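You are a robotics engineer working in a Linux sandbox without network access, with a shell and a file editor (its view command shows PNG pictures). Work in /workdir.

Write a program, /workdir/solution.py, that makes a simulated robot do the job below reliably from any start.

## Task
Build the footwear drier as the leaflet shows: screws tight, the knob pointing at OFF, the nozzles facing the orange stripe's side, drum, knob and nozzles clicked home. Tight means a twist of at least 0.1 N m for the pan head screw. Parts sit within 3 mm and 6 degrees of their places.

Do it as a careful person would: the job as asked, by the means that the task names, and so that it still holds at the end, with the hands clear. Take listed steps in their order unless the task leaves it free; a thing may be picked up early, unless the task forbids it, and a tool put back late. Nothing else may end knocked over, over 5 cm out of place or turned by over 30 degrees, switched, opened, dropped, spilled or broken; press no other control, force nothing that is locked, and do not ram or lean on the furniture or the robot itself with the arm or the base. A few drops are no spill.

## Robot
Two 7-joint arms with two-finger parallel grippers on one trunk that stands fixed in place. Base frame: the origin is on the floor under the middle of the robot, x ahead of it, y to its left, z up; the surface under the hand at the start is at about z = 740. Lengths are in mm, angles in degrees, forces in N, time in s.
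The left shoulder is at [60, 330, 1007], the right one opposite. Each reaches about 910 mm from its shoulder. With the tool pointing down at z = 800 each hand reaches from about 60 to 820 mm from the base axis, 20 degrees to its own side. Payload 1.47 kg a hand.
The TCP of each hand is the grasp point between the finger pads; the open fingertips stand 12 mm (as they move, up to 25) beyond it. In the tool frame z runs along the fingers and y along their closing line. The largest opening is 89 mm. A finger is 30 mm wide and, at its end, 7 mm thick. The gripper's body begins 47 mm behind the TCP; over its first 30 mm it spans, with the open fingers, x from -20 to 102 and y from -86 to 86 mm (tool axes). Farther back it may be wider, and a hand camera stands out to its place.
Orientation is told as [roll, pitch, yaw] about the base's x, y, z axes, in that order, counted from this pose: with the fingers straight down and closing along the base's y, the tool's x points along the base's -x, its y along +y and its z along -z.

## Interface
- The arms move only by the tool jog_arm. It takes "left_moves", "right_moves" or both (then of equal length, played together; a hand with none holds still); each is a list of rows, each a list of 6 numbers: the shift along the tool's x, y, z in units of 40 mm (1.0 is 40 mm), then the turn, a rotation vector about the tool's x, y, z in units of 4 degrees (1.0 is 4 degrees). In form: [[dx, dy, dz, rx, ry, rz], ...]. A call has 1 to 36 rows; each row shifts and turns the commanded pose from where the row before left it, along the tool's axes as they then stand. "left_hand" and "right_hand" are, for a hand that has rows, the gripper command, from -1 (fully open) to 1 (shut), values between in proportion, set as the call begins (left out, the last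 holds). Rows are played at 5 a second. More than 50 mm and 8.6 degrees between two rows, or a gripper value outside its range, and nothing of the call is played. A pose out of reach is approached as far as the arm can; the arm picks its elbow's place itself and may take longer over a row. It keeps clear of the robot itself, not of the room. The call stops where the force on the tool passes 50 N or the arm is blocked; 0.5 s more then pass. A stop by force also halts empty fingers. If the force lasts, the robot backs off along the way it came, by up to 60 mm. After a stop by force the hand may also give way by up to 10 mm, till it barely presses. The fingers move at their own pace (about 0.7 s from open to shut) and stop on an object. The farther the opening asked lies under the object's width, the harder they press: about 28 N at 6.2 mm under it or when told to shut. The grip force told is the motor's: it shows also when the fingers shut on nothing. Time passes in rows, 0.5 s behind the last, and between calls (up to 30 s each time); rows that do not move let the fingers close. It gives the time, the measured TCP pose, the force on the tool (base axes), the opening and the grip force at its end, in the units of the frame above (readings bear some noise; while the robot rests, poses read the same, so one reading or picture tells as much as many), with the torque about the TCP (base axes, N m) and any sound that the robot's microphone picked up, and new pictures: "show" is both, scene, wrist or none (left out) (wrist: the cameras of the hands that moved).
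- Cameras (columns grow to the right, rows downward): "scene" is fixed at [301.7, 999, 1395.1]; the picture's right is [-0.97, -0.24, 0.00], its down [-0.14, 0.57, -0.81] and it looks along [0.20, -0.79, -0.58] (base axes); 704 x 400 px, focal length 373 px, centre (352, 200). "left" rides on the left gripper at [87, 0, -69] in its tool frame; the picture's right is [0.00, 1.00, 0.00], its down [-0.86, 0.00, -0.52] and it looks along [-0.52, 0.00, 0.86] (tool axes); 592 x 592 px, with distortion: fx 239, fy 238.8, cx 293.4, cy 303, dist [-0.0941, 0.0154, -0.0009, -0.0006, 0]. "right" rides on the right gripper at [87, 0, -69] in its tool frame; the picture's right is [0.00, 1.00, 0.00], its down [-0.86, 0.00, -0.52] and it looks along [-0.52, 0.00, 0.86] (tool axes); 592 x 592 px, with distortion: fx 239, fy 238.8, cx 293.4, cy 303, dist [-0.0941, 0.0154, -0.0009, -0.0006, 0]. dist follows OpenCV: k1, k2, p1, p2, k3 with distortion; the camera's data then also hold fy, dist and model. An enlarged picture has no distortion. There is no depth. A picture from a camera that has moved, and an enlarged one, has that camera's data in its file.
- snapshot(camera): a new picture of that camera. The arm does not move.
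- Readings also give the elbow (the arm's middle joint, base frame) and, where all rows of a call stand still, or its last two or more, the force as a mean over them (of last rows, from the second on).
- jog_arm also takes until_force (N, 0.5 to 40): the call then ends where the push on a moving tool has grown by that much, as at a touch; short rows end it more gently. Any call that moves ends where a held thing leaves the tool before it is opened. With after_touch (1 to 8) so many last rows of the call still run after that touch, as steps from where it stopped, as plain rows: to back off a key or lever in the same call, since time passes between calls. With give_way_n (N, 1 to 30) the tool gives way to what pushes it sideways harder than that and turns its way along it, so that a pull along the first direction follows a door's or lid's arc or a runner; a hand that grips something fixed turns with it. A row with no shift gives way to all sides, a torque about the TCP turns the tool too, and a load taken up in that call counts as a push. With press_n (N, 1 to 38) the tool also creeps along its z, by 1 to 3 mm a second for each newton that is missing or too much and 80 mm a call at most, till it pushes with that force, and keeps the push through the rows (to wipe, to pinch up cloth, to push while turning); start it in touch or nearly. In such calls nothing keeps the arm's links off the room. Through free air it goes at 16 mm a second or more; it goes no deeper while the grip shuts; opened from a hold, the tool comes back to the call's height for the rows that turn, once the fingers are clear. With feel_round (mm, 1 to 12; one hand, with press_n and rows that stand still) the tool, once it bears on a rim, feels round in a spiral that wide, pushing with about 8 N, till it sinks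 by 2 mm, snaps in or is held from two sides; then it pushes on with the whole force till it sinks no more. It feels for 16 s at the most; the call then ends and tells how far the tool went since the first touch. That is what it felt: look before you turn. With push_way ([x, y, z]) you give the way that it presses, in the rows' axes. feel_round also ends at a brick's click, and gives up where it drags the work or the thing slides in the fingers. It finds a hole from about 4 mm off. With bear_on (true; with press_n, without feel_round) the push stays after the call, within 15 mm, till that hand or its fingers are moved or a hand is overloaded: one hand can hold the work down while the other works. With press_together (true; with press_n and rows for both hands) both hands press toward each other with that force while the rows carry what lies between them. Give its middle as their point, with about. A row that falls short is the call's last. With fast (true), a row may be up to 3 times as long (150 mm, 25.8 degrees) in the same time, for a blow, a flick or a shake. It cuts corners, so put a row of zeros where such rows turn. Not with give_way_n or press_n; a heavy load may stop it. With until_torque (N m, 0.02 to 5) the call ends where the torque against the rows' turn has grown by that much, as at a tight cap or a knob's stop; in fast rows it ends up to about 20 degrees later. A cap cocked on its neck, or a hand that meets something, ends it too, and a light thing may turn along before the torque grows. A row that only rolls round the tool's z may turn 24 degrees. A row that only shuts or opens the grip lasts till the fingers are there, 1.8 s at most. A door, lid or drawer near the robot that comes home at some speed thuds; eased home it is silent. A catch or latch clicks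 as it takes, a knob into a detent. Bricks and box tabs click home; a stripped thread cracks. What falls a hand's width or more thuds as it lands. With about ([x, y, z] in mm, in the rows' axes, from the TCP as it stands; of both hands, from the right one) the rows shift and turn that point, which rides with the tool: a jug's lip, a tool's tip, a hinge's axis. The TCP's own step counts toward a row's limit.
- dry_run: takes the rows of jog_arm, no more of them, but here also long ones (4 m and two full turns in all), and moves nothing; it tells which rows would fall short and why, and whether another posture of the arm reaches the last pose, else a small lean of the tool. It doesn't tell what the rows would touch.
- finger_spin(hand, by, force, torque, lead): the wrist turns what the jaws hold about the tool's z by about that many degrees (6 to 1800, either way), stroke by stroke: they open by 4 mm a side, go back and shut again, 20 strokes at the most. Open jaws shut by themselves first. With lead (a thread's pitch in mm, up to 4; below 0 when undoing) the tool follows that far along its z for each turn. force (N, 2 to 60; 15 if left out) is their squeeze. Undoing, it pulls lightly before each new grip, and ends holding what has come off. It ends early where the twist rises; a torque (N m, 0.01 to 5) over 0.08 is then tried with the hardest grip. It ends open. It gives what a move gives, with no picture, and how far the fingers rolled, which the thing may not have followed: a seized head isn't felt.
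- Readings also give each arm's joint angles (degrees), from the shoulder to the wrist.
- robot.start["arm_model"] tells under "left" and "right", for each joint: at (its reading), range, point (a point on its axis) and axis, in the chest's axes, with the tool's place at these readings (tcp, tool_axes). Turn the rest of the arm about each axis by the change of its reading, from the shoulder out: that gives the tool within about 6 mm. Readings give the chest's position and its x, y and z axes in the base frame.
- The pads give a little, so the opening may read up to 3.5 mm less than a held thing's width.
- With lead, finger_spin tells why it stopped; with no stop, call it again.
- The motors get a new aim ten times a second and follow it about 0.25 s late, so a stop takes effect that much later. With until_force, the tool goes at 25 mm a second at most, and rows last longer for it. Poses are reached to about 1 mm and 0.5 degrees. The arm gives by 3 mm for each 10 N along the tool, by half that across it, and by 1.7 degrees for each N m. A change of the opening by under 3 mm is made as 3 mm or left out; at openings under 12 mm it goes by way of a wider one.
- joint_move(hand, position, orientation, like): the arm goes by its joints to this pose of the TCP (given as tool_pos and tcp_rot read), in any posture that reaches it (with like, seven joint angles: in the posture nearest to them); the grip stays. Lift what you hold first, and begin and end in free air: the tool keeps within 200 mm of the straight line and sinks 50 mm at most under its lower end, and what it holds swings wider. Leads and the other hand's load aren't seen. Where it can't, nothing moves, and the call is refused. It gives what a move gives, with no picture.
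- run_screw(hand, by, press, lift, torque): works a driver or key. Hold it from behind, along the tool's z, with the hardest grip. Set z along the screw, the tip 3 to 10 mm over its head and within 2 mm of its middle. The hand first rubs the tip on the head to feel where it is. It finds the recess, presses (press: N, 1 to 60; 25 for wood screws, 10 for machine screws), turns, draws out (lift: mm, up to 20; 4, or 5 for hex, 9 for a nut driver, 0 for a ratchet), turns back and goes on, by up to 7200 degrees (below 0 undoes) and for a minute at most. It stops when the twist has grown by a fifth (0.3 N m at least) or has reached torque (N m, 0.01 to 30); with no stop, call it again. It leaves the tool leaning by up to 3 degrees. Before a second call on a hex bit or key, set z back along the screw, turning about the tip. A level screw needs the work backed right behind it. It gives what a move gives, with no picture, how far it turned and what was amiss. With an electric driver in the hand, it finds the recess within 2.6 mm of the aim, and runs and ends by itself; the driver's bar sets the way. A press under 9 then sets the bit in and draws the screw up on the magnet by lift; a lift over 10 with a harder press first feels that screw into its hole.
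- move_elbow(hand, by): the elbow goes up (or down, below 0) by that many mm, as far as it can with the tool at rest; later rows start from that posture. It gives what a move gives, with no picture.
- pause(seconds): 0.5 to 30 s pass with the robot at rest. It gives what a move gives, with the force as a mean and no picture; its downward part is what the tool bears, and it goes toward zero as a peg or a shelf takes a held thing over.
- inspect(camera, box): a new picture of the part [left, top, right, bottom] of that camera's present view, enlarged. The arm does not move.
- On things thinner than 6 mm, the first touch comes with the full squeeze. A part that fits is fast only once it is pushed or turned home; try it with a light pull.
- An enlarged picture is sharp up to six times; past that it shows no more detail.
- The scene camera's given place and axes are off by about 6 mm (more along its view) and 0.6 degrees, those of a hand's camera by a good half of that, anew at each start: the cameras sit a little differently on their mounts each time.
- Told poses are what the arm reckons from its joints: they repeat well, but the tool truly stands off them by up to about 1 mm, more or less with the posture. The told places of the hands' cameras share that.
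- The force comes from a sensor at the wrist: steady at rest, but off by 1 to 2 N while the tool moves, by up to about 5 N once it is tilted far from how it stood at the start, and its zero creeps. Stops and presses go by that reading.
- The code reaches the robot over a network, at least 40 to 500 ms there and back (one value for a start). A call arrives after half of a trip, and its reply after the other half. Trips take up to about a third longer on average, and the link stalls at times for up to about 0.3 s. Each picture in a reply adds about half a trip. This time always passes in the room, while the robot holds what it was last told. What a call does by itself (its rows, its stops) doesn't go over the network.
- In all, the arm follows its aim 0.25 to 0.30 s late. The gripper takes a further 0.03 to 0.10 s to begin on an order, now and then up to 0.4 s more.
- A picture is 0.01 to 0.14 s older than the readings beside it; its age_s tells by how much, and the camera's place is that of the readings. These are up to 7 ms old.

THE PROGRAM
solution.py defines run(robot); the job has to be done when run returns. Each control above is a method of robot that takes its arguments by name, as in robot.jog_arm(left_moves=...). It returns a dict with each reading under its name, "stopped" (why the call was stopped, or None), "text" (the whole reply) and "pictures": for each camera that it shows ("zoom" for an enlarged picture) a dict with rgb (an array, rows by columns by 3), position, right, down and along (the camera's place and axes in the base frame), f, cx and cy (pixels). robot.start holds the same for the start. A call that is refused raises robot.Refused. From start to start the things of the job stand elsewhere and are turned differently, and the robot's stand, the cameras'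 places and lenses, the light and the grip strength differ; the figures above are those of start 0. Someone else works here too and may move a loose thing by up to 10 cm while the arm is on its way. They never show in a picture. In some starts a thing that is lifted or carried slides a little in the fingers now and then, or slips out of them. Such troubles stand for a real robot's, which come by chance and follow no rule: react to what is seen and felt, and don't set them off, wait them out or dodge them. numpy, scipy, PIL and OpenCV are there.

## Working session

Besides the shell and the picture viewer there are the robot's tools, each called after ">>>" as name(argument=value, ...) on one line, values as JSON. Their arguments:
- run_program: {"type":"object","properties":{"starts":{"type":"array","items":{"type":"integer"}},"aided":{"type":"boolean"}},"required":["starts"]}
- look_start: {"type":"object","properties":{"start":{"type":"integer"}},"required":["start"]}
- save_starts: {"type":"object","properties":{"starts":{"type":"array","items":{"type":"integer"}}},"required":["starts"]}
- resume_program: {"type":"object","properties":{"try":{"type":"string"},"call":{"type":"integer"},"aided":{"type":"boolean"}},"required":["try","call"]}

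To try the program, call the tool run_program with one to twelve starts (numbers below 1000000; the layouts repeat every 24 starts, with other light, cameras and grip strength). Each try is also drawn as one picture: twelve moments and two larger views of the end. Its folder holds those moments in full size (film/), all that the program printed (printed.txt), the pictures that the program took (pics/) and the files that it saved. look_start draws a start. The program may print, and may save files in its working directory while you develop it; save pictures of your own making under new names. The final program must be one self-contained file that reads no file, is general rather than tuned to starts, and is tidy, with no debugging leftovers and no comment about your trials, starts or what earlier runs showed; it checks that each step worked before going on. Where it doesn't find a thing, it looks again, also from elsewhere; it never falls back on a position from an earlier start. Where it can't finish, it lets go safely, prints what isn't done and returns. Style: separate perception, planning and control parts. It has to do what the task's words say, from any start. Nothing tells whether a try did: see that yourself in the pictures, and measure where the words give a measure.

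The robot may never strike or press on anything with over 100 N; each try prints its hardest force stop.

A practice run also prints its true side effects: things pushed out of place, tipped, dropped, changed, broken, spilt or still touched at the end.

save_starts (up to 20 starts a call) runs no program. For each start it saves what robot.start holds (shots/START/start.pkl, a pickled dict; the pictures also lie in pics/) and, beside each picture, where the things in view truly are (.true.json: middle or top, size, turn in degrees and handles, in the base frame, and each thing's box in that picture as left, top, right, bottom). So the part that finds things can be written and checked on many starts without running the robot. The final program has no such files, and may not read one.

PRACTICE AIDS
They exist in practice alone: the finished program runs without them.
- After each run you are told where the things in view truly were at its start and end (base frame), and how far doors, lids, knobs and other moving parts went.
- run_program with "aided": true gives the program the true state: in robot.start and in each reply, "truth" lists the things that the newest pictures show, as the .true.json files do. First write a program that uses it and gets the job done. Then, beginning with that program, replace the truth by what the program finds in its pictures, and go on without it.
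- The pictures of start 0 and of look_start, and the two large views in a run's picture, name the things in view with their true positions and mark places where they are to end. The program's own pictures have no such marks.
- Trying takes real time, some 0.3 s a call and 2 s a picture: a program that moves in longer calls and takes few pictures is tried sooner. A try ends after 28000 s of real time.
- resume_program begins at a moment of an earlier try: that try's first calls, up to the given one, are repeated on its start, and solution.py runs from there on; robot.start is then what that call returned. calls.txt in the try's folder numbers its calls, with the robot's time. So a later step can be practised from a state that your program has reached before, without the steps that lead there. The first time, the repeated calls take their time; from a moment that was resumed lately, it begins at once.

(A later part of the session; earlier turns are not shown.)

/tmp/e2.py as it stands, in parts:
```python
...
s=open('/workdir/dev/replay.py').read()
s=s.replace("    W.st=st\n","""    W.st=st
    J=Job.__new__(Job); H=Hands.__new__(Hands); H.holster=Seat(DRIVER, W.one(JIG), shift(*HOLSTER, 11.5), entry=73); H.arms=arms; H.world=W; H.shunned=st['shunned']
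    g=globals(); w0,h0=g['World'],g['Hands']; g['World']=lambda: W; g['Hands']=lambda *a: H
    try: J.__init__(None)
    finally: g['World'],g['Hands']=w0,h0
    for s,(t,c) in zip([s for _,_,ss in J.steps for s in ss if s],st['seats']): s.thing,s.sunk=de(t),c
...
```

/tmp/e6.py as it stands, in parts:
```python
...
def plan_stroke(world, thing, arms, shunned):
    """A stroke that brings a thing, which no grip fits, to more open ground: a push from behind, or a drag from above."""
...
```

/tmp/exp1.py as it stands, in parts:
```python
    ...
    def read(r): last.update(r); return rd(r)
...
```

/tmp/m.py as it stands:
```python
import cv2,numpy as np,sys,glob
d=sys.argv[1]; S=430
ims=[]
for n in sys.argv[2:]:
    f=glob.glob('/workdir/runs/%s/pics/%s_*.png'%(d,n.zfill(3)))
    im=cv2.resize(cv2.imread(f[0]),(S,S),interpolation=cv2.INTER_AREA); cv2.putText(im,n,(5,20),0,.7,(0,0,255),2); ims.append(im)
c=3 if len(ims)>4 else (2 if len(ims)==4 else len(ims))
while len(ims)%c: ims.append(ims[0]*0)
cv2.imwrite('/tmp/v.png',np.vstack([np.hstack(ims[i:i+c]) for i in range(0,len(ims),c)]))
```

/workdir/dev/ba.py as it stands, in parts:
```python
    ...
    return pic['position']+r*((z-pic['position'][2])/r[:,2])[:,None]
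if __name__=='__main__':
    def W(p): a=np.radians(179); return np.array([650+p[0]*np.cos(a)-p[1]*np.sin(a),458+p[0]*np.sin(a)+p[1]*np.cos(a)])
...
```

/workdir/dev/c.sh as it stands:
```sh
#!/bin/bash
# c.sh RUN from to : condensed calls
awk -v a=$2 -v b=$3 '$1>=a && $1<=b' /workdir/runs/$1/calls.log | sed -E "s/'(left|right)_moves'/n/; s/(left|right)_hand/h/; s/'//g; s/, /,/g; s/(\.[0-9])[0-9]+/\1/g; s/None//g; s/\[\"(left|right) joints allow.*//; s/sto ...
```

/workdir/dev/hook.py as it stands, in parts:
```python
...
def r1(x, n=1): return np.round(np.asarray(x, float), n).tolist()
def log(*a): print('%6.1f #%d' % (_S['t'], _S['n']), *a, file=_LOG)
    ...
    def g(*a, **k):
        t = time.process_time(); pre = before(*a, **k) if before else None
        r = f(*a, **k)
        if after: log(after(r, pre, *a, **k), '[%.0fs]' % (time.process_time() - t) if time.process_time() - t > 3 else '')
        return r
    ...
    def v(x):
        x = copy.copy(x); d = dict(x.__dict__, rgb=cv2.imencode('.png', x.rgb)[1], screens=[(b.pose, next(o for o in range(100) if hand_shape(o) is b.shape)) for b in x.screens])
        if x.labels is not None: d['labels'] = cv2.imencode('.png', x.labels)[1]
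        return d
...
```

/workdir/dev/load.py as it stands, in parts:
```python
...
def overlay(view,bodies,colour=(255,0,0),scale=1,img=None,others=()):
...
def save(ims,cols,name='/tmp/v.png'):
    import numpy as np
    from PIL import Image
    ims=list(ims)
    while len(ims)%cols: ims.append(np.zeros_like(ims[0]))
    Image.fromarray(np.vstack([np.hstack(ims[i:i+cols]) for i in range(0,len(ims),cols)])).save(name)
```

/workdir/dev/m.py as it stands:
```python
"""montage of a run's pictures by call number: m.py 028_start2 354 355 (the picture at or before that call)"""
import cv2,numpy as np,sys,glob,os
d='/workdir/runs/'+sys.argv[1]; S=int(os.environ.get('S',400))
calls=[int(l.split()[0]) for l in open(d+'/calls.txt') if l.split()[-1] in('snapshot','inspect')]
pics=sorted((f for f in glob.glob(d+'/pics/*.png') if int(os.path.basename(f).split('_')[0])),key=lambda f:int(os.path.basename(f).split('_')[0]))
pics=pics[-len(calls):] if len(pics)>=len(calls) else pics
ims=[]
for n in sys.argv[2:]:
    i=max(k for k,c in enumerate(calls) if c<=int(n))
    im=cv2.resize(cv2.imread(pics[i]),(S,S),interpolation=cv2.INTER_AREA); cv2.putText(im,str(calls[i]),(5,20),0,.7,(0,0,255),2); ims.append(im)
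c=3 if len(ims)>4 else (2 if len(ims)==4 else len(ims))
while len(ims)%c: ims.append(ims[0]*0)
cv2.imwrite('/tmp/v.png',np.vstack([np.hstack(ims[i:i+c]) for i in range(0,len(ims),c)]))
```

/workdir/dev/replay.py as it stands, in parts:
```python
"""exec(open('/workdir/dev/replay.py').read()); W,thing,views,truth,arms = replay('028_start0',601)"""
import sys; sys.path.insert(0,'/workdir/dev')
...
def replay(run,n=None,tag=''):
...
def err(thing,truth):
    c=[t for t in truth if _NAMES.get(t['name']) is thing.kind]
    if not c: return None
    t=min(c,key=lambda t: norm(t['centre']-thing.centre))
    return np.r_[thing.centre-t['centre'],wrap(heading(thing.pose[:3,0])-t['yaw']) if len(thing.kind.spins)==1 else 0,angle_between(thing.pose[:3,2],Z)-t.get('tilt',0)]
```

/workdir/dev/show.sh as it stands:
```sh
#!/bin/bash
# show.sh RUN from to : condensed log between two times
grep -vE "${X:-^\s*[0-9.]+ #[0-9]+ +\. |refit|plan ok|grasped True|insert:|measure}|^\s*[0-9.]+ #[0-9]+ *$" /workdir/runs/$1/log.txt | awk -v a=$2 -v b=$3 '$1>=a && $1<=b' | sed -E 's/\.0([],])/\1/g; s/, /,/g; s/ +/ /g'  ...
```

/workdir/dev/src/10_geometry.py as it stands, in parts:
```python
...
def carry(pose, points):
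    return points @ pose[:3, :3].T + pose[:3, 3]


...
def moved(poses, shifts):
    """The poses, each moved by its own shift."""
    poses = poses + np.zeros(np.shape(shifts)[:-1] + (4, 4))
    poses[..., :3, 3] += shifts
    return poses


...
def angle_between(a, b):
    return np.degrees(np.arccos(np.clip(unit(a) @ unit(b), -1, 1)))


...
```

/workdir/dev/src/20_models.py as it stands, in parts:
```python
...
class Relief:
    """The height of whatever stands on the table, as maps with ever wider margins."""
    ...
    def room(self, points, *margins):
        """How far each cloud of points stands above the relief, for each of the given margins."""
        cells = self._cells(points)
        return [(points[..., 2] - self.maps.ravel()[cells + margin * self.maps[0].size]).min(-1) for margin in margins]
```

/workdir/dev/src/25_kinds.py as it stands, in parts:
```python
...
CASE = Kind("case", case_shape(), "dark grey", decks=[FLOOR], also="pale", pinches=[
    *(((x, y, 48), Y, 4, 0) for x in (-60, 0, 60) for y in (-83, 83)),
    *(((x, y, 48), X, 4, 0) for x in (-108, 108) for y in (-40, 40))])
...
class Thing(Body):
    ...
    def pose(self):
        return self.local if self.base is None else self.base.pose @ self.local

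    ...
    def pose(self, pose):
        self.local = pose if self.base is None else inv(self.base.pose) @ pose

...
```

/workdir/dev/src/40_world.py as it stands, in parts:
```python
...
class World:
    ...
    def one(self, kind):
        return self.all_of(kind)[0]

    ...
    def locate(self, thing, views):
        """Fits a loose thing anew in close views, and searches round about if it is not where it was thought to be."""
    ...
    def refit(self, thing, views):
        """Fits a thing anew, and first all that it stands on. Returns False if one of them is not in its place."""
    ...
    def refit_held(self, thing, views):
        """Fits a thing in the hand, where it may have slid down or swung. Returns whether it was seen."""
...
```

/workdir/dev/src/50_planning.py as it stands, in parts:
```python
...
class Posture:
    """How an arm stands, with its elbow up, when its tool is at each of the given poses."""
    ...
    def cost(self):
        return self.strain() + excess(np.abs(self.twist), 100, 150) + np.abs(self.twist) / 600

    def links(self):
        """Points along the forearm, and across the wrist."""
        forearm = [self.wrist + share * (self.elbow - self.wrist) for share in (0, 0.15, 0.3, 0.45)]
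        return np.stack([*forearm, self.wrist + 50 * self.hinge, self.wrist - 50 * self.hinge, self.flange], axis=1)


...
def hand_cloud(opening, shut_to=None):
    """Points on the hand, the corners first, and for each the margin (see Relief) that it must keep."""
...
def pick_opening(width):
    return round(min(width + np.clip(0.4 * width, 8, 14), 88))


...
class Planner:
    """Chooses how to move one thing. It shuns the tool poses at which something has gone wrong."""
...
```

```bash
cd /workdir; python3 dev/m.py 032_start18 449 450; cp /tmp/v.png /tmp/a.png; python3 dev/m.py 032_start17 532 533; cp /tmp/v.png /tmp/b.png; python3 dev/m.py 032_start19 58 59;  cp /tmp/v.png /tmp/c.png; python3 -c "
import cv2,numpy as np
a,b,c=[cv2.imread('/tmp/%s.png'%x) for x in 'abc']
cv2.imwrite('/tmp/v.png',cv2.resize(np.vstack([np.hstack([a[:,:400],b[:,:400],c[:,:400]]),np.hstack([a[:,400:],b[:,400:],c[:,400:]])]),None,fx=.9,fy=.9,interpolation=cv2.INTER_AREA))"; grep -E "NUDGE|GRASP|TROUBLE" runs/032_start1[78]/log.txt | awk '$2>900' | cut -c14-150 | grep -v "no way" | head; sed -n 1,100p dev/src/50_planning.py
```

```text
# ======================================================================================================
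# PLANNING
# ======================================================================================================

HAND_DOWN = np.diag([-1.0, 1.0, -1.0])          # the tool's axes where roll, pitch and yaw read zero
HOVER = 70                                      # from this far above a grip the hand takes its last look


def pointing_down(place, yaw=180, lean=0):
    """A tool pose. At yaw 180 the camera is on the far side; a lean raises the camera's side."""
    return shift(*place) @ turn(Z, yaw) @ turn(Y, lean) @ frame(HAND_DOWN)


def excess(value, easy, limit):
    """A cost that is zero up to the easy value, rises to one at the limit, and is infinite beyond it."""
    share = np.maximum((value - easy) / (limit - easy), 0)
    return np.where(share > 1, np.inf, share ** 2)


def dots(a, b):
    return (a * b).sum(-1, keepdims=True)


class Posture:
    """How an arm stands, with its elbow up, when its tool is at each of the given poses."""

    UPPER_ARM, FOREARM, KINK, WRIST, HAND = 298, 351, np.radians(12.7), 76, 247

    def __init__(self, shoulder, tools):
        along = tools[:, :3, 2]
        flange = tools[:, :3, 3] - self.HAND * along - shoulder
        forearm = unit(flange * (1, 1, 0))
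        for _ in range(4):
            outward = unit(forearm - dots(forearm, along) * along)
            wrist = flange - self.WRIST * outward
            stretch = norm(wrist, axis=1, keepdims=True)
            way = wrist / stretch
            up = unit(Z - way[:, 2:] * way)
            ahead = (self.UPPER_ARM ** 2 - self.FOREARM ** 2 + stretch ** 2) / (2 * stretch)
            height = np.sqrt(np.maximum(self.UPPER_ARM ** 2 - ahead ** 2, 0))
            dip = np.arctan2(height, stretch - ahead) + self.KINK
            forearm = np.cos(dip) * way - np.sin(dip) * up
        under = -np.sin(dip) * way - np.cos(dip) * up
        self.wrist, self.elbow = shoulder + wrist, shoulder + ahead * way + height * up
        self.flange, self.hinge = shoulder + flange, np.cross(along, outward)
        self.stretch = stretch[:, 0]
        self.bend = np.degrees(np.arccos(np.clip(dots(forearm, along), -1, 1)))[:, 0]
        self.roll = np.degrees(np.arctan2(np.abs(dots(np.cross(forearm, under), along)), dots(under, along)))[:, 0]
        self.twist = np.degrees(np.arctan2(dots(outward, tools[:, :3, 1]), dots(outward, tools[:, :3, 0])))[:, 0]

    def strain(self, lenient=0):
        """The cost of each posture, leaving out the twist of the last joint."""
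        return (1.5 * excess(self.stretch, 570, 636 + 7 * lenient) + excess(-self.stretch, -300, -240 + 30 * lenient)
                + excess(-self.bend, -35, -12 + 6 * lenient) + excess(self.bend, 115, 140 + 10 * lenient)
                + excess(self.roll, 80, 115 + 15 * lenient))

    def cost(self):
        return self.strain() + excess(np.abs(self.twist), 100, 150) + np.abs(self.twist) / 600

    def links(self):
        """Points along the forearm, and across the wrist."""
        forearm = [self.wrist + share * (self.elbow - self.wrist) for share in (0, 0.15, 0.3, 0.45)]
        return np.stack([*forearm, self.wrist + 50 * self.hinge, self.wrist - 50 * self.hinge, self.flange], axis=1)


@functools.cache
def hand_cloud(opening, shut_to=None):
    """Points on the hand, the corners first, and for each the margin (see Relief) that it must keep."""
    solids = hand_shape(opening).solids
    parts = [(solid, 5, 1) for solid in solids[:4]] + [(solid, 8, 2) for solid in solids[4:8]] + [(solids[8], 16, 3)]
    parts += [(Solid(corners), 18, 3) for corners in (box((30, 107), (-15, 15), (-150, -62)),
                                                      box((-55, -30), (-17, 17), (-118, -80)),
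                                                      lathe((50, -160), (50, -210), sides=8))]
    if shut_to is not None:
        parts += [(solid, 8, 1) for solid in hand_shape(shut_to).solids[:2]]
    clouds = [(solid.corners, margin) for solid, _, margin in parts]
    clouds += [(solid.skin(spacing), margin) for solid, spacing, margin in parts]
    return (np.vstack([points for points, _ in clouds]).astype(np.float32),
            np.concatenate([np.full(len(points), margin) for points, margin in clouds]))


def lowering_cost(relief, tools, cloud):
    """The cost of lowering the hand straight down to each pose: infinite if it would touch something."""
    (points, margins), tools = cloud, tools.astype(np.float32)
    cost = np.full(len(tools), np.inf)
    likely = np.flatnonzero(relief.room(carry_all(tools, points[:80]), margins[:80])[0] > 0)
    for part in np.array_split(likely, 1 + len(likely) // 200):
        least, more, most = relief.room(carry_all(tools[part], points), margins, margins + 1, margins + 2)
        cost[part] = np.where(least > 0, 0.8 * (more < 0) + 0.3 * (most < 0), np.inf)
    return cost


def free_ground(relief, world):
    """Points on the table, and how far each lies from all things and from the table's edge."""
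    points = box(*(corner + Relief.CELL * np.arange(0, size, 2) for corner, size in zip(Relief.CORNER, Relief.SIZE)), (TABLE,))
    bare = relief.maps[2, ::2, ::2] < TABLE + 4
    bare &= world.open_ground(points).reshape(bare.shape)
    return points, 2 * Relief.CELL * cv2.distanceTransform(bare.astype(np.uint8), cv2.DIST_L2, 5).ravel() + 4
```

View /tmp/v.png

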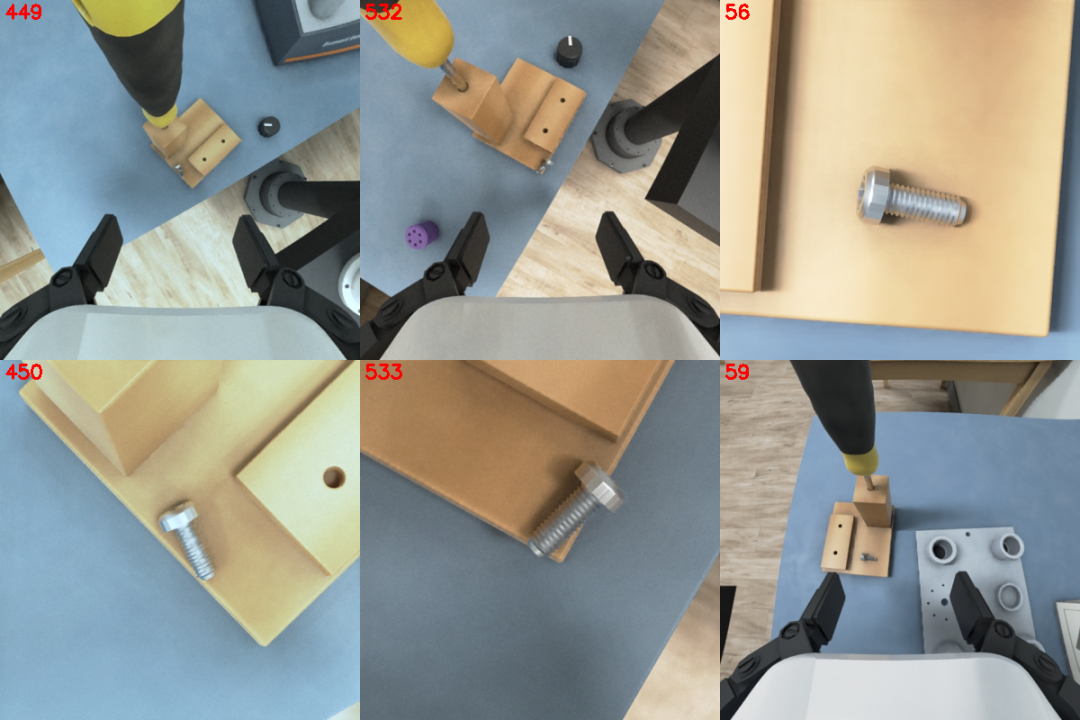

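```bash
cd /workdir; sed -n '/^class Relief/,$p' dev/src/20_models.py; sed -n '/^def hand_shape/,/^def [a-gi-z]/p;/^def fingertip/,/^$/p' dev/src/20_models.py | head -30; cat > /tmp/why.py <<'E'
exec(open('/workdir/dev/replay.py').read())
def why(W,t,arms):
    P=Planner(W,t,arms); g=P.grips; arm=arms[0]
    poses=P.starts; ups=poses[:,2,:3]
    slant,sink=ups@g.poses[:,:3,1].T,-ups@g.poses[:,:3,2].T
    w,k=np.nonzero((np.abs(slant)<.2)&(sink>.42)); tools=poses[w]@g.poses[k]
    low=Posture(arm.shoulder,tools); c=np.maximum(low.cost(),Posture(arm.shoulder,moved(tools,70*Z)).cost())
    lk=P.around.room(low.links(),Relief.FOREARM)[0]>0
    print(t.kind.name,r1(t.heart),'cands',len(tools),'posture ok',np.isfinite(c).sum(),'links ok',(np.isfinite(c)&lk).sum(),'picks',[np.isfinite(P.picks[a]).sum() for a in arms])
    ok=np.flatnonzero(np.isfinite(c)&lk); res=[]
    for i in ok:
        pts,m=hand_cloud(pick_opening(g.widths[k[i]]),round(g.widths[k[i]])); p=carry(tools[i],pts)
        rooms=[P.around.room(p[m==j][None],j)[0][0] for j in (1,2,3)]
        res.append((min(rooms),rooms,g.widths[k[i]],angle_between(tools[i][:3,2],-Z),c[i]))
    res.sort(key=lambda r:-r[0])
    for r in res[:5]: print('   ',r1(r[1]),r[2],'lean %.0f cost %.1f'%r[3:])
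    print('  stroke',plan_stroke(W,t,arms,[]) is not None)
if __name__=='__main__':
  for a in sys.argv[1:]:
    run,n=a.split(':'); W,t,v,truth,arms=replay(run,int(n),'locate'); W.locate(t,v); why(W,t,arms)
E
python3 /tmp/why.py 032_start18:450 032_start17:533 032_start19:59
```

```text
class Relief:
    """The height of whatever stands on the table, as maps with ever wider margins."""

    CELL, CORNER, SIZE = 2.0, np.float32([100, -800]), (600, 1000)
    MARGINS = [(0, 0), (2, 0.6), (4, 3), (10, 8), (26, 20), (60, 50)]           # sideways and upward
    CLOSE, NARROW, WIDE, FOREARM = 1, 3, 4, 5

    def __init__(self, bodies, floor=TABLE):
        top = np.full(self.SIZE, floor, np.float32)
        for body in bodies:
            skin = body.skin().astype(np.float32)
            np.maximum.at(top.ravel(), self._cells(skin), skin[:, 2])
        maps, rounds = [], 0
        for sideways, upward in self.MARGINS:
            for rounds in range(rounds + 1, int(sideways / self.CELL) + 1):
                top = cv2.dilate(top, cv2.getStructuringElement(cv2.MORPH_RECT if rounds % 2 else cv2.MORPH_CROSS, (3, 3)))
            maps.append(top + upward)
        self.maps = np.array(maps)

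    def _cells(self, points):
        rows, columns = (np.clip(((points[..., axis] - self.CORNER[axis]) / self.CELL).astype(np.int32), 0, size - 1)
                         for axis, size in enumerate(self.SIZE))
        return rows * self.SIZE[1] + columns

    def room(self, points, *margins):
        """How far each cloud of points stands above the relief, for each of the given margins."""
        cells = self._cells(points)
        return [(points[..., 2] - self.maps.ravel()[cells + margin * self.maps[0].size]).min(-1) for margin in margins]
def hand_shape(opening):
    """The room that the gripper takes, in the tool's frame: finger ends, their links, and the body."""
    half, tip = opening / 2, fingertip(opening)
    knee = np.interp(opening, (0, 89), (59, 87)), np.interp(opening, (0, 89), (-42, -70))
    link = (half + 3, tip - 45), (half + 18, tip - 39), (half + 34, tip - 58), knee, (knee[0], -90), (15, -75)
    fingers = both_sides(box((-15.6, 15.6), (half, half + 7), (tip - 40, tip)),
                         box((-8.5, 8.5), (half + 7, half + 14.5), (tip - 40, tip - 7)),
                         box((-15, 15), (half + 1, half + 18), (tip - 51, tip - 38)),
                         np.array([(x, y, z) for x in (-10, 10) for y, z in link]))
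    body = np.vstack([box((-22, 22), (-52, 52), (-47,)), box((-38, 38), (-52, 52), (-85, -160))])
    return Shape(fingers + [Solid(body)], spacing=10)


def fingertip(opening):
def fingertip(opening):
    """How far the fingertips stand beyond the TCP."""
    return np.sqrt(55 ** 2 - (opening / 2 - 8.9) ** 2) - 30

screw [422.5, 541.5, 755.9] cands 6480 posture ok 4171 links ok 3939 picks [np.int64(0), np.int64(0)]
    [-4.1, 31.1, 46.2] 20 lean 21 cost 0.1
    [-4.6, 31.1, 55.2] 20 lean 21 cost 0.9
    [-5.2, 29.4, 16.9] 20 lean 32 cost 0.1
    [-7.6, 26.0, 18.4] 20 lean 31 cost 0.1
    [-8.1, 19.5, 42.6] 11 lean 22 cost 1.0
  stroke False
screw [339.6, 508.7, 756.8] cands 6480 posture ok 3138 links ok 2479 picks [np.int64(19), np.int64(0)]
    [2.7, 38.6, 49.5] 20 lean 19 cost 0.3
    [2.6, 38.8, 62.4] 20 lean 8 cost 0.7
    [2.5, 34.4, 56.0] 20 lean 22 cost 1.8
    [2.5, 34.4, 43.7] 20 lean 22 cost 1.0
    [2.3, 37.6, 55.5] 20 lean 16 cost 1.1
  stroke FalseTraceback (most recent call last):
  File "/tmp/why.py", line 20, in <module>
    run,n=a.split(':'); W,t,v,truth,arms=replay(run,int(n),'locate'); W.locate(t,v); why(W,t,arms)
                                         ~~~~~~^^^^^^^^^^^^^^^^^^^^^
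  File "<string>", line 8, in replay
IndexError: list index out of range
```

```bash
cd /workdir; X="^\s*[0-9.]+ #[0-9]+ +\. |refit|plan ok|grasped True|insert:|measure|CHECK|EXAM" N=22 dev/show.sh 032_start17 995 1330; echo; X="^\s*[0-9.]+ #[0-9]+ +\. |refit|plan ok|grasped True|insert:|measure|CHECK|EXAM|plan NONE|locate|TROUBLE" N=10 dev/show.sh 032_start18 900 1330;
```

```text
 995.5 #533 locate screw 0.65 at [340,509,757] d[-2.2,-7.3,-3.6,4.1,-100.7,0.1] ERR[-0.6,0.2,0.3] tilt 79/79 
 995.5 #533 TROUBLE no way is found to bring the screw to its seat
 995.5 #533 SURVEY ((0,0),180)
1055.9 #568 REVIEW; missing [] [4s]
1067.0 #574 GRASP screw l c18.8 w16 lean 13/1 tw 32/103 [332,523,777]->[618,484,768] 
1089.4 #580 locate screw 0.69 at [339,507,757] d[-0.4,-1.6,-0.4,-3.1,-1.8,0] ERR[-1,-1.5,-0] tilt 77/79 
1099.3 #586 TROUBLE the fingers shut to 0 mm on the screw
1113.0 #592 STRAY pan head screw is [348,512,756] tilt 78 yaw 41.0 believed [340,510,756] loose
1113.0 #595 GRASP screw l c19.8 w16 lean 15/1 tw -148/-61 [331,522,776]->[615,482,768] 
1130.2 #601 locate screw 0.55 at [348,507,764] d[8.4,-2.7,5.9,0.7,-77.5,-0.1] ERR[0.3,-5.2,5.8] tilt 0/78 
1130.2 #601 grasped False o 23.7 
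1130.2 #601 GRASP screw l c3.0 w11 lean 11/11 tw -116/10 [342,518,787]->[552,20,828] FINAL
1142.9 #607 locate screw 0.61 at [348,512,759] d[-0.8,5.2,0.1,-177,32.8,-0] ERR[-0.4,0,5.9] tilt 179/78 
1142.9 #607 grasped False o 18.4 
1142.9 #607 plan NONE screw 
1142.9 #607 plan NONE screw 
1142.9 #607 plan NONE screw 
1142.9 #607 plan NONE screw 
1142.9 #607 plan NONE screw 
1142.9 #607 plan NONE screw 
1142.9 #607 plan NONE screw 
1142.9 #607 plan NONE screw 

 958.5 #479 SURVEY ((0,0),180)
1021.5 #514 REVIEW; missing [] [4s]
1098.6 #551 SURVEY ((0,0),180)
1156.8 #585 REVIEW; missing [] [4s]
1216.0 #612 END cpu 172 rss 351
```

```bash
cd /workdir; X="^\s*[0-9.]+ #[0-9]+ +\. |refit|plan ok|grasped True|insert:|plan NONE|CHECK" N=52 W=128 dev/show.sh 032_start12 455 1090
```

```text
 461.6 #243 held timer [0.65,0.64] d[0.1,-0.2,0.2,-0.1,0.2,-0.1] ERR[0.1,-1.4,0.6] tilt 0/0 
 477.7 #253 measure timer [0.61,0.74] d[-0.3,0.1,0.9,1,-0,-0.1] ERR[0.2,-1.2,1.6] tilt 1/0 
 477.7 #253 STEP 8 check_inside cpu 62 rss 299
 484.4 #262 measure drum [0.66,0.84,0.84] d[0.1,-0.1,-0.4,0,-0.6,-0] ERR[-1.1,-0.5,-0.2] tilt 0/0 
 484.4 #262 measure heater [0.63,0.85] d[0.1,-0.3,0.2,-0.2,-0.1,-0] ERR[-1,0.2,0] tilt 0/0 
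 484.4 #262 measure heater [0.64,0.81] d[1.2,-0.4,2.7,-0.3,-1.9,0.1] ERR[0.2,0.1,2.5] tilt 1/0 
 484.4 #262 measure filter [0.66,0.65] d[-0.1,0.5,1,0.4,-0.1,-0.1] ERR[-1,0,0.3] tilt 0/0 
 484.4 #262 measure timer [0.66,0.69] d[-0.2,0.5,0.8,0.3,0.1,0] ERR[-0.9,-0.1,1.2] tilt 0/0 
 484.4 #262 STEP 9 install plate cpu 64 rss 299
 484.4 #262 GRASP plate l c4.7 w37 lean 0/0 tw 20/-126 [578,737,778]->[641,359,829] FINAL
 497.2 #267 locate plate 0.66 at [652,693,748] d[0.9,-1.1,0.4,-0,-0,0.1] ERR[0.2,-1.2,0.2] tilt 0/0 yaw+0 
 518.1 #276 held plate [0.69,0.69] d[0.1,0.5,0.6,-0.1,-0.3,-0.2] ERR[-0.2,0.2,0.7] tilt 0/0 yaw+0 
 537.0 #287 measure plate [0.45,0.69] d[-0.9,-0.8,3.6,0.1,-2,-0.3] ERR[0.1,0.5,-0] tilt 1/2 yaw+0 
 537.0 #287 STEP 10 install screw cpu 67 rss 299
 537.0 #287 GRASP screw l c13.0 w11 lean 0/0 tw 56/99 [427,535,767]->[447,787,767] 
 552.3 #294 locate screw 0.63 at [429,529,745] d[1.8,-0.4,0.8,1.2,-0,-0] ERR[0.4,-1.1,0.5] tilt 79/79 
 574.8 #305 held screw [0.68,0.71] d[0.1,-0.1,0.1,1.1,-0.3,-0] ERR[0.7,-0.5,0.2] tilt 79/80 
 585.2 #311 GRASP screw l c7.7 w11 lean 56/22 tw -136/84 [437,793,768]->[652,427,828] FINAL
 600.2 #317 locate screw 0.62 at [449,785,747] d[-5.1,2.3,5.5,-0.4,100.8,-0.3] ERR[-3.9,2,6] tilt 179/79 
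 600.2 #317 grasped False o 19.5 
 600.2 #317 GRASP screw l c13.1 w11 lean 0/0 tw 18/72 [545,829,768]->[630,698,768] 
 611.1 #320 STRAY pan head screw is [453,783,744] tilt 79 yaw -86.0 believed [449,785,750] loose
 611.1 #321 locate screw 0.62 at [542,823,744] d[-0.9,-0.3,-0,-3.8,-0,0] ERR[-1.3,-1.8,-0.8] tilt 79/79 
 622.8 #329 held screw [0.78,0.78] d[0.4,-0.4,0.4,-0.6,0,0] ERR[0.5,-2.3,-1] tilt 79/79 
 633.5 #335 GRASP screw l c7.6 w11 lean 56/22 tw 127/84 [637,675,768]->[652,427,828] FINAL
 639.9 #340 locate screw 0.69 at [633,694,745] d[1.4,2,-0,0.2,0,0] ERR[0.7,-1.6,0.5] tilt 79/79 
 659.0 #352 held screw [0.61,0.62] d[-0.2,-0,-0.2,-0.6,0.3,-0] ERR[-0.1,0.2,1.1] tilt 0/3 
 670.5 #361 measure screw [0.46,0.47,0.58] d[-0.2,0,1.8,-0.1,-0.1,-0] ERR[0.1,0.2,-1.3] tilt 0/0 
 670.5 #361 STEP 11 install screw cpu 76 rss 299
 670.5 #361 NUDGE screw l c0.1 [449,785,747] [457,772,779] [422,833,779]
 697.5 #368 EXAMINE screw [449,785,747]
 702.7 #372 locate screw 0.55 at [450,787,747] d[0.6,1.7,-0,-0,-0,-0] ERR[-3.3,3.8,6] tilt 179/79 
 712.5 #376 locate screw 0.61 at [450,785,745] d[2.5,-3.5,-5.4,7.9,-100.5,0.3] ERR[-0.8,0.3,0.6] tilt 79/79 [3s]
 712.5 #376 GRASP screw l c12.3 w11 lean 3/0 tw -82/-78 [454,780,768]->[481,805,768] 
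 719.5 #380 locate screw 0.66 at [449,785,744] d[-1.1,0.1,-1.1,1.5,0.6,-0] ERR[-1.9,0.4,-0.5] tilt 79/79 
 729.4 #388 held screw [0.75,0.75] d[-0.1,0.3,0.2,-1.2,-0,0] ERR[-2.3,0.4,-0.6] tilt 79/79 
 740.3 #394 GRASP screw l c7.4 w11 lean 56/22 tw -132/4 [461,817,768]->[488,408,829] FINAL
 747.2 #399 locate screw 0.60 at [477,807,745] d[0.6,-0.9,0,4.8,-0,-0] ERR[-2.2,0.8,0.5] tilt 79/79 
 760.5 #405 TROUBLE the fingers shut to 0 mm on the screw
 770.2 #409 STRAY pan head screw is [500,804,744] tilt 79 yaw 180.0 believed [479,806,745] loose
 770.2 #412 measure plate [0.49,0.71] d[0.1,0,2.4,0.1,-2,-0] ERR[-0.4,-0.4,-0.1] tilt 1/2 yaw+0 
 770.2 #412 measure screw [0.55,0.58,0.78] d[-0.8,-0.7,-1.5,-1.8,1,0] ERR[-1.4,0.5,-5.1] tilt 2/0 
 770.2 #412 GRASP screw l c9.1 w11 lean 56/22 tw -131/4 [462,817,768]->[488,409,829] FINAL
 783.3 #417 locate screw 0.53 at [498,803,753] d[19,-2.7,5.5,-0.1,-79.2,0.1] ERR[-2.2,-0.9,6.1] tilt 0/79 
 783.3 #417 grasped False o 19.5 
 783.3 #417 GRASP screw l c1.0 w11 lean 0/0 tw 8/6 [498,803,776]->[469,404,831] FINAL
 793.2 #421 locate screw 0.55 at [503,804,753] d[5.2,0.8,-0.1,0,-0,0] ERR[3,-0.1,6] tilt 0/79 
 793.2 #421 grasped False o 19.5 
 793.2 #421 GRASP screw l c1.0 w11 lean 0/0 tw -6/6 [503,804,776]->[469,404,831] FINAL
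 798.3 #425 locate screw 0.52 at [503,803,753] d[0.2,-0.8,-0,0,-0,0] ERR[3.1,-0.9,6] tilt 0/79 
 806.8 #429 TROUBLE the fingers shut to 0 mm on the screw
 816.5 #436 measure plate [0.49,0.71] d[0.1,0.2,2.7,0.1,-2.1,-0.2] ERR[-0.8,-0.5,0] tilt 2/2 yaw+0 
```

```bash
cd /workdir; X="plan ok|grasped True" N=14 W=150 dev/show.sh 032_start12 510 538; sed -n '/^def case_shape/,/^def plate/p' dev/src/20_models.py; for f in runs/03[12]_*/log.txt; do grep -A9 "insert:.*entry 7.0" $f | awk -v f=$f '/insert:/{z=$8} /press=1.5/{gsub(/[],]/,"",$9); h=$9-z} /measure plate/{print f, h, $0; exit}' | sed -E 's/runs.//; s/_start/:/; s/.log.txt//; s/ +/ /g; s/, /,/g; s/measure plate//' | cut -c1-150; done
```

```text
 517.0 #274 . l jog_ until=12 [640.9,358.7,858.8] F [0.1,-0.7,-2.8] o 36.3 
 518.1 #276 held plate [0.69,0.69] d[0.1,0.5,0.6,-0.1,-0.3,-0.2] ERR[-0.2,0.2,0.7] tilt 0/0 yaw+0 
 518.1 #276 refit case True 0.59 d[-1.9,1.8,0.6,0,-0,-0.1] ERR[-3,1.3,0.9] tilt 0/0 yaw+0 
 518.1 #276 insert: tool z at place 831.0 entry 7.0 loose 0.0 idle -2.6
 523.0 #278 . l jog_ until=4 [638.8,360,835.6] F [0.8,-0.5,-2] o 36.3 TOUCH 
 526.0 #279 . l jog_ press=6 [639.5,360.2,832] F [0.2,-0.6,5.1] o 36.3 
 529.6 #280 . l jog_ press=14 [640.6,360.2,831.8] F [-0.5,-1,12.6] o 36.3 
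 532.3 #281 . l jog_ press=1.5 [638,359.3,833.3] F [0.7,0.2,0] o 36.3 
 537.0 #287 refit case True 0.45 d[-1.2,-0.4,-0,-0,-0,-0.3] ERR[-4.2,0.9,0.9] tilt 0/0 yaw+0 
 537.0 #287 measure plate [0.45,0.69] d[-0.9,-0.8,3.6,0.1,-2,-0.3] ERR[0.1,0.5,-0] tilt 1/2 yaw+0 
 537.0 #287 STEP 10 install screw cpu 67 rss 299
 537.0 #287 GRASP screw l c13.0 w11 lean 0/0 tw 56/99 [427,535,767]->[447,787,767] 
def case_shape():
    pockets = [(23.2, 51.2, 22, (-58, 0)), (23.2, 51.2, 22, (58, 0)), (41.2, 41.2, 17, (0, -48)),
               (71.2, 9.2, 22.5, (0, 60))]
    solids = [Solid(slab((220, 170, 0), (220, 170, 59)), slab((212, 162, FLOOR), (212, 162, 60))),
              tube(22, 18.6, FLOOR, 15.5, (0, 12))]
    lines = [slab((214.5, 164.5, 59)), lathe((19.8, 15.5), at=(0, 12))]
    for length, width, top, at in pockets:
        solids.append(Solid(slab((length + 6, width + 6, FLOOR), (length + 6, width + 6, top), at=at),
                            slab((length, width, 0), (length, width, 60), at=at)))
        lines.append(slab((length + 2.4, width + 2.4, top), at=at))
    for at in SCREW_HOLES:
        solids.append(tube(7.5, 3.2, FLOOR, LEDGE, at))
        lines.append(lathe((3.2, LEDGE), at=at))
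    solids += [block(9, 9, FLOOR, LEDGE, (x, y)) for x in (-101.5, 101.5) for y in (-76.5, 76.5)]
    return Shape(solids, lines)


def plate_shape():
031:1 0.3 647.4 #328  [0.74,0.81] d[0.5,-0.6,0.3,-0.0,-0.0,0.2] ERR[-0.7,-0.5,0.5] tilt 0/0 yaw+0 
031:11 0.7 994.0 #501  [0.75,0.78] d[1.3,-1.1,0.2,-0.0,-0.1,0.0] ERR[-0.3,-0.8,0.2] tilt 0/0 yaw+0 
031:2 1.2 770.3 #407  [0.71,0.77] d[0.9,0.2,0.4,0.0,-0.1,-0.3] ERR[-0.2,0.8,0.4] tilt 0/0 yaw+0 
031:3 1 684.9 #398  [0.76,0.84] d[0.8,-0.6,1.4,0.2,0.0,0.1] ERR[0.6,1.0,1.4] tilt 0/0 yaw+0 
031:4 0.8 798.5 #444  [0.74,0.79] d[0.9,0.0,-0.3,-0.1,-0.3,0.0] ERR[-0.8,0.5,-0.3] tilt 0/0 yaw+0 
031:5 0.2 544.5 #336  [0.73,0.79] d[1.1,-0.4,-0.2,0.0,-0.1,0.2] ERR[-0.4,1.2,-0.2] tilt 0/0 yaw+0 
031:7 0.9 623.0 #390  [0.78,0.82] d[0.5,0.8,0.5,0.1,-0.0,-0.1] ERR[-0.4,1.3,0.5] tilt 0/0 yaw+0 
031:8 0.9 649.7 #388  [0.74,0.81] d[0.4,0.4,0.6,0.0,-0.1,-0.1] ERR[-0.6,0.3,0.6] tilt 0/0 yaw+0 
031:9 0.7 665.9 #398  [0.75,0.82] d[1.0,0.3,0.3,0.0,-0.0,0.0] ERR[-0.4,0.6,0.3] tilt 0/0 yaw+0 
032:0 2.1 696.2 #376  [0.74,0.81] d[0.9,0.2,0.8,-0.1,-0.1,0.0] ERR[0.5,0.8,0.8] tilt 0/0 yaw+0 
032:10 1.2 855.2 #491  [0.75,0.81] d[1.2,0.6,0.8,0.2,0.0,0.1] ERR[0.0,1.1,0.8] tilt 0/0 yaw+0 
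032:12 2.3 537.0 #287  [0.45,0.69] d[-0.9,-0.8,3.6,0.1,-2.0,-0.3] ERR[0.1,0.5,-0.0] tilt 1/2 yaw+0 
032:13 0.6 797.5 #429  [0.73,0.78] d[0.9,-0.8,0.5,-0.0,-0.1,0.0] ERR[-0.1,-1.0,0.5] tilt 0/0 yaw+0 
032:15 0.3 862.7 #462  [0.67,0.76] d[1.0,-0.9,0.4,0.1,0.1,-0.2] ERR[0.4,-1.3,0.4] tilt 0/0 yaw+0 
032:16 -0.1 704.3 #360  [0.73,0.77] d[0.4,-0.9,0.4,-0.1,-0.1,0.1] ERR[-0.5,-0.1,0.4] tilt 0/0 yaw+0 
032:17 0.5 716.2 #393  [0.76,0.81] d[0.6,-0.7,-0.3,0.1,-0.1,-0.1] ERR[-1.0,0.4,-0.3] tilt 0/0 yaw+0 
032:18 0 789.8 #393  [0.74,0.81] d[0.8,-0.1,0.6,0.1,-0.0,0.0] ERR[-0.2,1.0,0.6] tilt 0/0 yaw+0 
032:19 2 1909.8 #1091  [0.43,0.46] d[-0.2,-0.4,-0.1,-0.0,-0.0,0.1] ERR[0.2,-0.5,-4.9] tilt 0/3 yaw+0 
```

```bash
cd /workdir; X="^\s*[0-9.]+ #[0-9]+ +\. |refit|plan ok|grasped True|plan NONE|CHECK|measure|EXAMINE" N=42 W=128 dev/show.sh 032_start14 515 1200; dev/c.sh 032_start14 270 273
```

```text
 527.6 #261 held filter [0.63,0.57] d[1.2,-0.3,-1.4,-1.2,0.1,0] ERR[0,1.2,2.7] tilt 1/1 
 527.6 #261 insert: tool z at place 782.7 entry 14.5 loose 0.0 idle -0.1
 547.8 #273 TROUBLE the left arm fell 4 mm short (out of reach)
 550.1 #277 held filter [0.63,0.69] d[-0.6,0.2,-1.3,2.2,0.1,-0] ERR[-1,2,0.7] tilt 2/2 
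 562.7 #281 TROUBLE the filter slipped out of the fingers
 573.2 #286 STRAY air filter is [503,805,760] tilt 0 yaw 142.0 believed [516,776,761] loose
 586.0 #296 locate filter 0.67 at [500,806,761] d[-15.6,29.5,0.2,-2.3,2.9,5.7] ERR[-2.5,0.7,1.4] tilt 3/0 
 597.4 #301 locate filter 0.74 at [503,806,763] d[2.2,0.6,1.8,3.5,-2.3,1.3] ERR[-0.3,1.3,3.2] tilt 1/0 
 597.4 #301 GRASP filter l c2.7 w70 lean 1/0 tw 5/-7 [497,799,784]->[652,262,790] FINAL
 604.7 #305 locate filter 0.78 at [502,806,762] d[-0.6,-0.3,-1.1,-0.1,-0.3,-0] ERR[-0.9,1,2.1] tilt 0/0 
 625.6 #315 held filter [0.78,0.8] d[-0.4,-0.1,0.1,1.2,0.2,-0] ERR[-0.7,2.1,1.3] tilt 1/1 
 625.6 #315 insert: tool z at place 789.1 entry 14.5 loose 0.0 idle -0.2
 647.0 #328 TROUBLE the left arm fell 4 mm short (out of reach)
 649.3 #332 held filter [0.77,0.79] d[0.1,-0,-0.1,-0.6,-0,0] ERR[-0.9,2.1,1] tilt 1/2 
 673.9 #343 SURVEY ((0,0),180)
 734.8 #378 REVIEW; missing [] [5s]
 748.4 #385 GRASP filter l c4.2 w70 lean 0/0 tw 0/-7 [516,776,774]->[658,258,781] FINAL
 765.1 #390 locate filter 0.77 at [515,777,761] d[-0.7,0.5,0.2,-0,-0,0.2] ERR[-1.7,-0.3,0.7] tilt 0/0 
 789.3 #402 held filter [0.67,0.68] d[-0.7,0.2,0.7,0,0,-0] ERR[-1.2,2,0.8] tilt 0/0 
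 789.3 #402 insert: tool z at place 781.7 entry 14.5 loose 0.0 idle -0.2
 810.8 #414 TROUBLE the left arm fell 4 mm short (out of reach)
 813.2 #418 held filter [0.73,0.73] d[-0,0,0,-0.1,0.1,-0] ERR[-2.1,2,0.5] tilt 0/1 
 847.4 #437 GRASP filter l c5.7 w70 lean 0/0 tw 0/-7 [516,776,774]->[658,260,783] FINAL
 861.2 #442 locate filter 0.76 at [516,778,761] d[0.4,1.2,0.3,0,0,0.3] ERR[-1.6,0.4,0.8] tilt 0/0 
 883.1 #452 held filter [0.67,0.67] d[-0.9,0.3,0.9,-0.1,0.3,0.3] ERR[-1.3,1.7,1.2] tilt 0/0 
 883.1 #452 insert: tool z at place 781.9 entry 14.5 loose 0.0 idle -0.3
1001.2 #526 TROUBLE the filter does not go into its seat
1003.5 #530 held filter [0.66,0.72] d[-1.2,0.4,0.4,-3.2,0.1,0.1] ERR[-1.9,2.1,0.9] tilt 3/2 
1040.5 #551 GRASP filter l c7.2 w70 lean 0/0 tw 0/-7 [516,776,774]->[655,260,782] FINAL
1055.6 #557 locate filter 0.75 at [517,777,761] d[1.1,0.8,0.3,0,0,-0.1] ERR[-1.9,-0,0.8] tilt 0/0 
1065.1 #562 SURVEY ((0,0),180)
1070.8 #565 STRAY air filter is [484,840,744] tilt 90 yaw 150.0 believed [516,777,761] loose
1125.0 #596 REVIEW; missing ['filter'] [5s]
1154.7 #608 locate filter 0.78 at [482,842,744] d[-34.6,65.2,-17.1,89.4,12.2,12.2] ERR[-2.2,1.8,0] tilt 90/90 
1191.7 #614 locate filter 0.80 at [482,841,744] d[0.7,-0.6,0.1,-0,0.2,0] ERR[-1.5,1.1,0.2] tilt 89/90 
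1191.7 #614 TROUBLE no way is found to bring the filter to its seat
270 544.7 l {n: 12,press_n: 6,push_way: [-0.0,-0.0,0.9],give_way_n: 1} [659.6,259.5,795.5] [0.2,0.8,166.4] [0.0,-0.5,5.5] 69.7  
271 545.8 l {n: 2} [658.6,259.3,795.8] [0.2,0.9,166.4] [3.1,-1.0,-2.7] 69.7  
272 546.9 l {n: 2} [658.2,260.1,799.5] [0.2,0.1,166.4] [-2.0,-0.1,-5.7] 69.7  
273 547.8 l {n: 1} [661.2,259.1,805.2] [0.1,1.2,166.4] [-0.5,-0.3,-0.3] 69.7  
```

```bash
cd /workdir; X="plan ok|grasped True|plan NONE|CHECK|EXAMINE" N=9 W=128 dev/show.sh 032_start14 527 548;  X="plan ok|grasped True|plan NONE|CHECK|EXAMINE|until=4" N=18 W=128 dev/show.sh 032_start14 883 1002; dev/c.sh 032_start14 557 561;  python3 - <<'E'
exec(open('/workdir/dev/replay.py').read())
ims=[]
for run,n in (('032_start14',452),('032_start12',276),('032_start10',None)):
    if n is None: n=int([l for l in open('/workdir/runs/%s/log.txt'%run) if 'held filter' in l][0].split()[1][1:])
    W,t,views,truth,arms=replay(run,n,'held'); W.refit_held(t,views); c=W.one(CASE); b=c.pose.copy(); W.refit(c,views)
    print(run,n,r1(err(c,truth)))
    v=views[0]; im=overlay(v,[t,c],scale=2,others=[t,c]); ims.append(cv2.resize(im[100:1000,140:1040],(450,450),interpolation=cv2.INTER_AREA))
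    v=views[-1]; im=overlay(v,[t,c],scale=1,others=[t,c]); ims.append(cv2.resize(im,(450,450),interpolation=cv2.INTER_AREA))
save(ims[0::2]+ims[1::2],3)
E
```

```text
 527.6 #261 held filter [0.63,0.57] d[1.2,-0.3,-1.4,-1.2,0.1,0] ERR[0,1.2,2.7] tilt 1/1 
 527.6 #261 refit case True 0.64 d[-1.3,2.3,0.1,-0,-0,0.2] ERR[-2.3,1.9,0.5] tilt 0/0 yaw+0 
 527.6 #261 insert: tool z at place 782.7 entry 14.5 loose 0.0 idle -0.1
 532.5 #263 . l jog_ until=4 [660.5,259.6,798.4] F [0.6,-0.2,0.3] o 69.7 TOUCH 
 535.6 #264 . l jog_ press=6 [660.7,259.8,795.8] F [-0.7,-0.4,5.1] o 69.7 
 541.6 #269 . l jog_ until=4 [658.5,259.4,798] F [2.8,-1.2,-2] o 69.7 TOUCH 
 544.7 #270 . l jog_ press=6 [659.6,259.5,795.5] F [0,-0.5,5.5] o 69.7 
 547.8 #273 TROUBLE the left arm fell 4 mm short (out of reach)
 883.1 #452 held filter [0.67,0.67] d[-0.9,0.3,0.9,-0.1,0.3,0.3] ERR[-1.3,1.7,1.2] tilt 0/0 
 883.1 #452 refit case True 0.64 d[-1.2,-0.4,-0,-0,0,-0.1] ERR[-2.3,1.6,0.7] tilt 0/0 yaw+0 
 883.1 #452 insert: tool z at place 781.9 entry 14.5 loose 0.0 idle -0.3
 891.4 #455 . l jog_ press=6 [658.6,259.5,793.3] F [-0.8,-0.3,5.2] o 69.7 
 900.5 #461 . l jog_ press=6 [657.8,259.5,793.1] F [1.2,-0.1,4.1] o 69.7 
 909.4 #467 . l jog_ press=6 [658.7,259.4,793.1] F [-1.6,-0.1,5.8] o 69.7 
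 917.8 #472 . l jog_ press=6 [657.5,258.8,793.6] F [-0.4,0.1,5.7] o 69.7 
 927.7 #478 . l jog_ press=6 [657.8,260.3,797.3] F [-1.4,-0.9,5.3] o 69.7 
 936.2 #483 . l jog_ press=6 [656.3,259.8,793.1] F [0,-0.2,5.7] o 69.7 
 947.0 #491 . l jog_ press=6 [662.3,258.9,798.4] F [-0.3,0.5,5.7] o 69.7 
 955.9 #496 . l jog_ press=6 [656.6,258.8,792.8] F [-2.2,0.1,6.6] o 69.7 
 966.5 #504 . l jog_ press=6 [660.2,261,798.3] F [0,0.8,5.9] o 69.7 
 974.8 #509 . l jog_ press=6 [657,261.6,797.5] F [-1,-1.1,6.5] o 69.7 
 982.8 #514 . l jog_ press=6 [660.7,257.4,798.3] F [-0.4,-0.6,6.6] o 69.7 
 991.3 #519 . l jog_ press=6 [653.8,260.8,798] F [-1.5,-0.2,6.9] o 69.7 
 998.8 #524 . l jog_ press=6 [661.7,258.8,798.2] F [-1.7,0.3,6.6] o 69.7 
1001.2 #526 TROUBLE the filter does not go into its seat
558 1057.2 l {n: 1} [517.3,776.8,834.5] [0.0,-0.2,-134.8] [-0.1,-0.2,0.2] 84.0  
559 1060.3 l {n: 12,until_force: 8} [518.0,777.1,774.1] [0.0,-0.1,-135.3] [-0.1,-0.4,-0.1] 84.0  
560 1062.2 l {n: 1,h: 1.0} [517.9,777.2,774.6] [0.0,-0.1,-135.3] [0.0,-0.4,-0.2] 69.7  
561 1063.9 l {n: 4} [517.2,777.2,873.0] [0.0,-0.1,-135.3] [0.0,-0.2,-0.4] 43.1  STOP 4 (left hand): the held thing left the tool; the commanded pose i
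032_start14 452 [-2.3, 1.6, 0.7, -0.1, 0.0]
032_start12 276 [-3.0, 1.3, 0.9, -0.0, 0.0]
032_start10 265 [-2.3, -0.3, 0.4, 0.2, 0.0]
```

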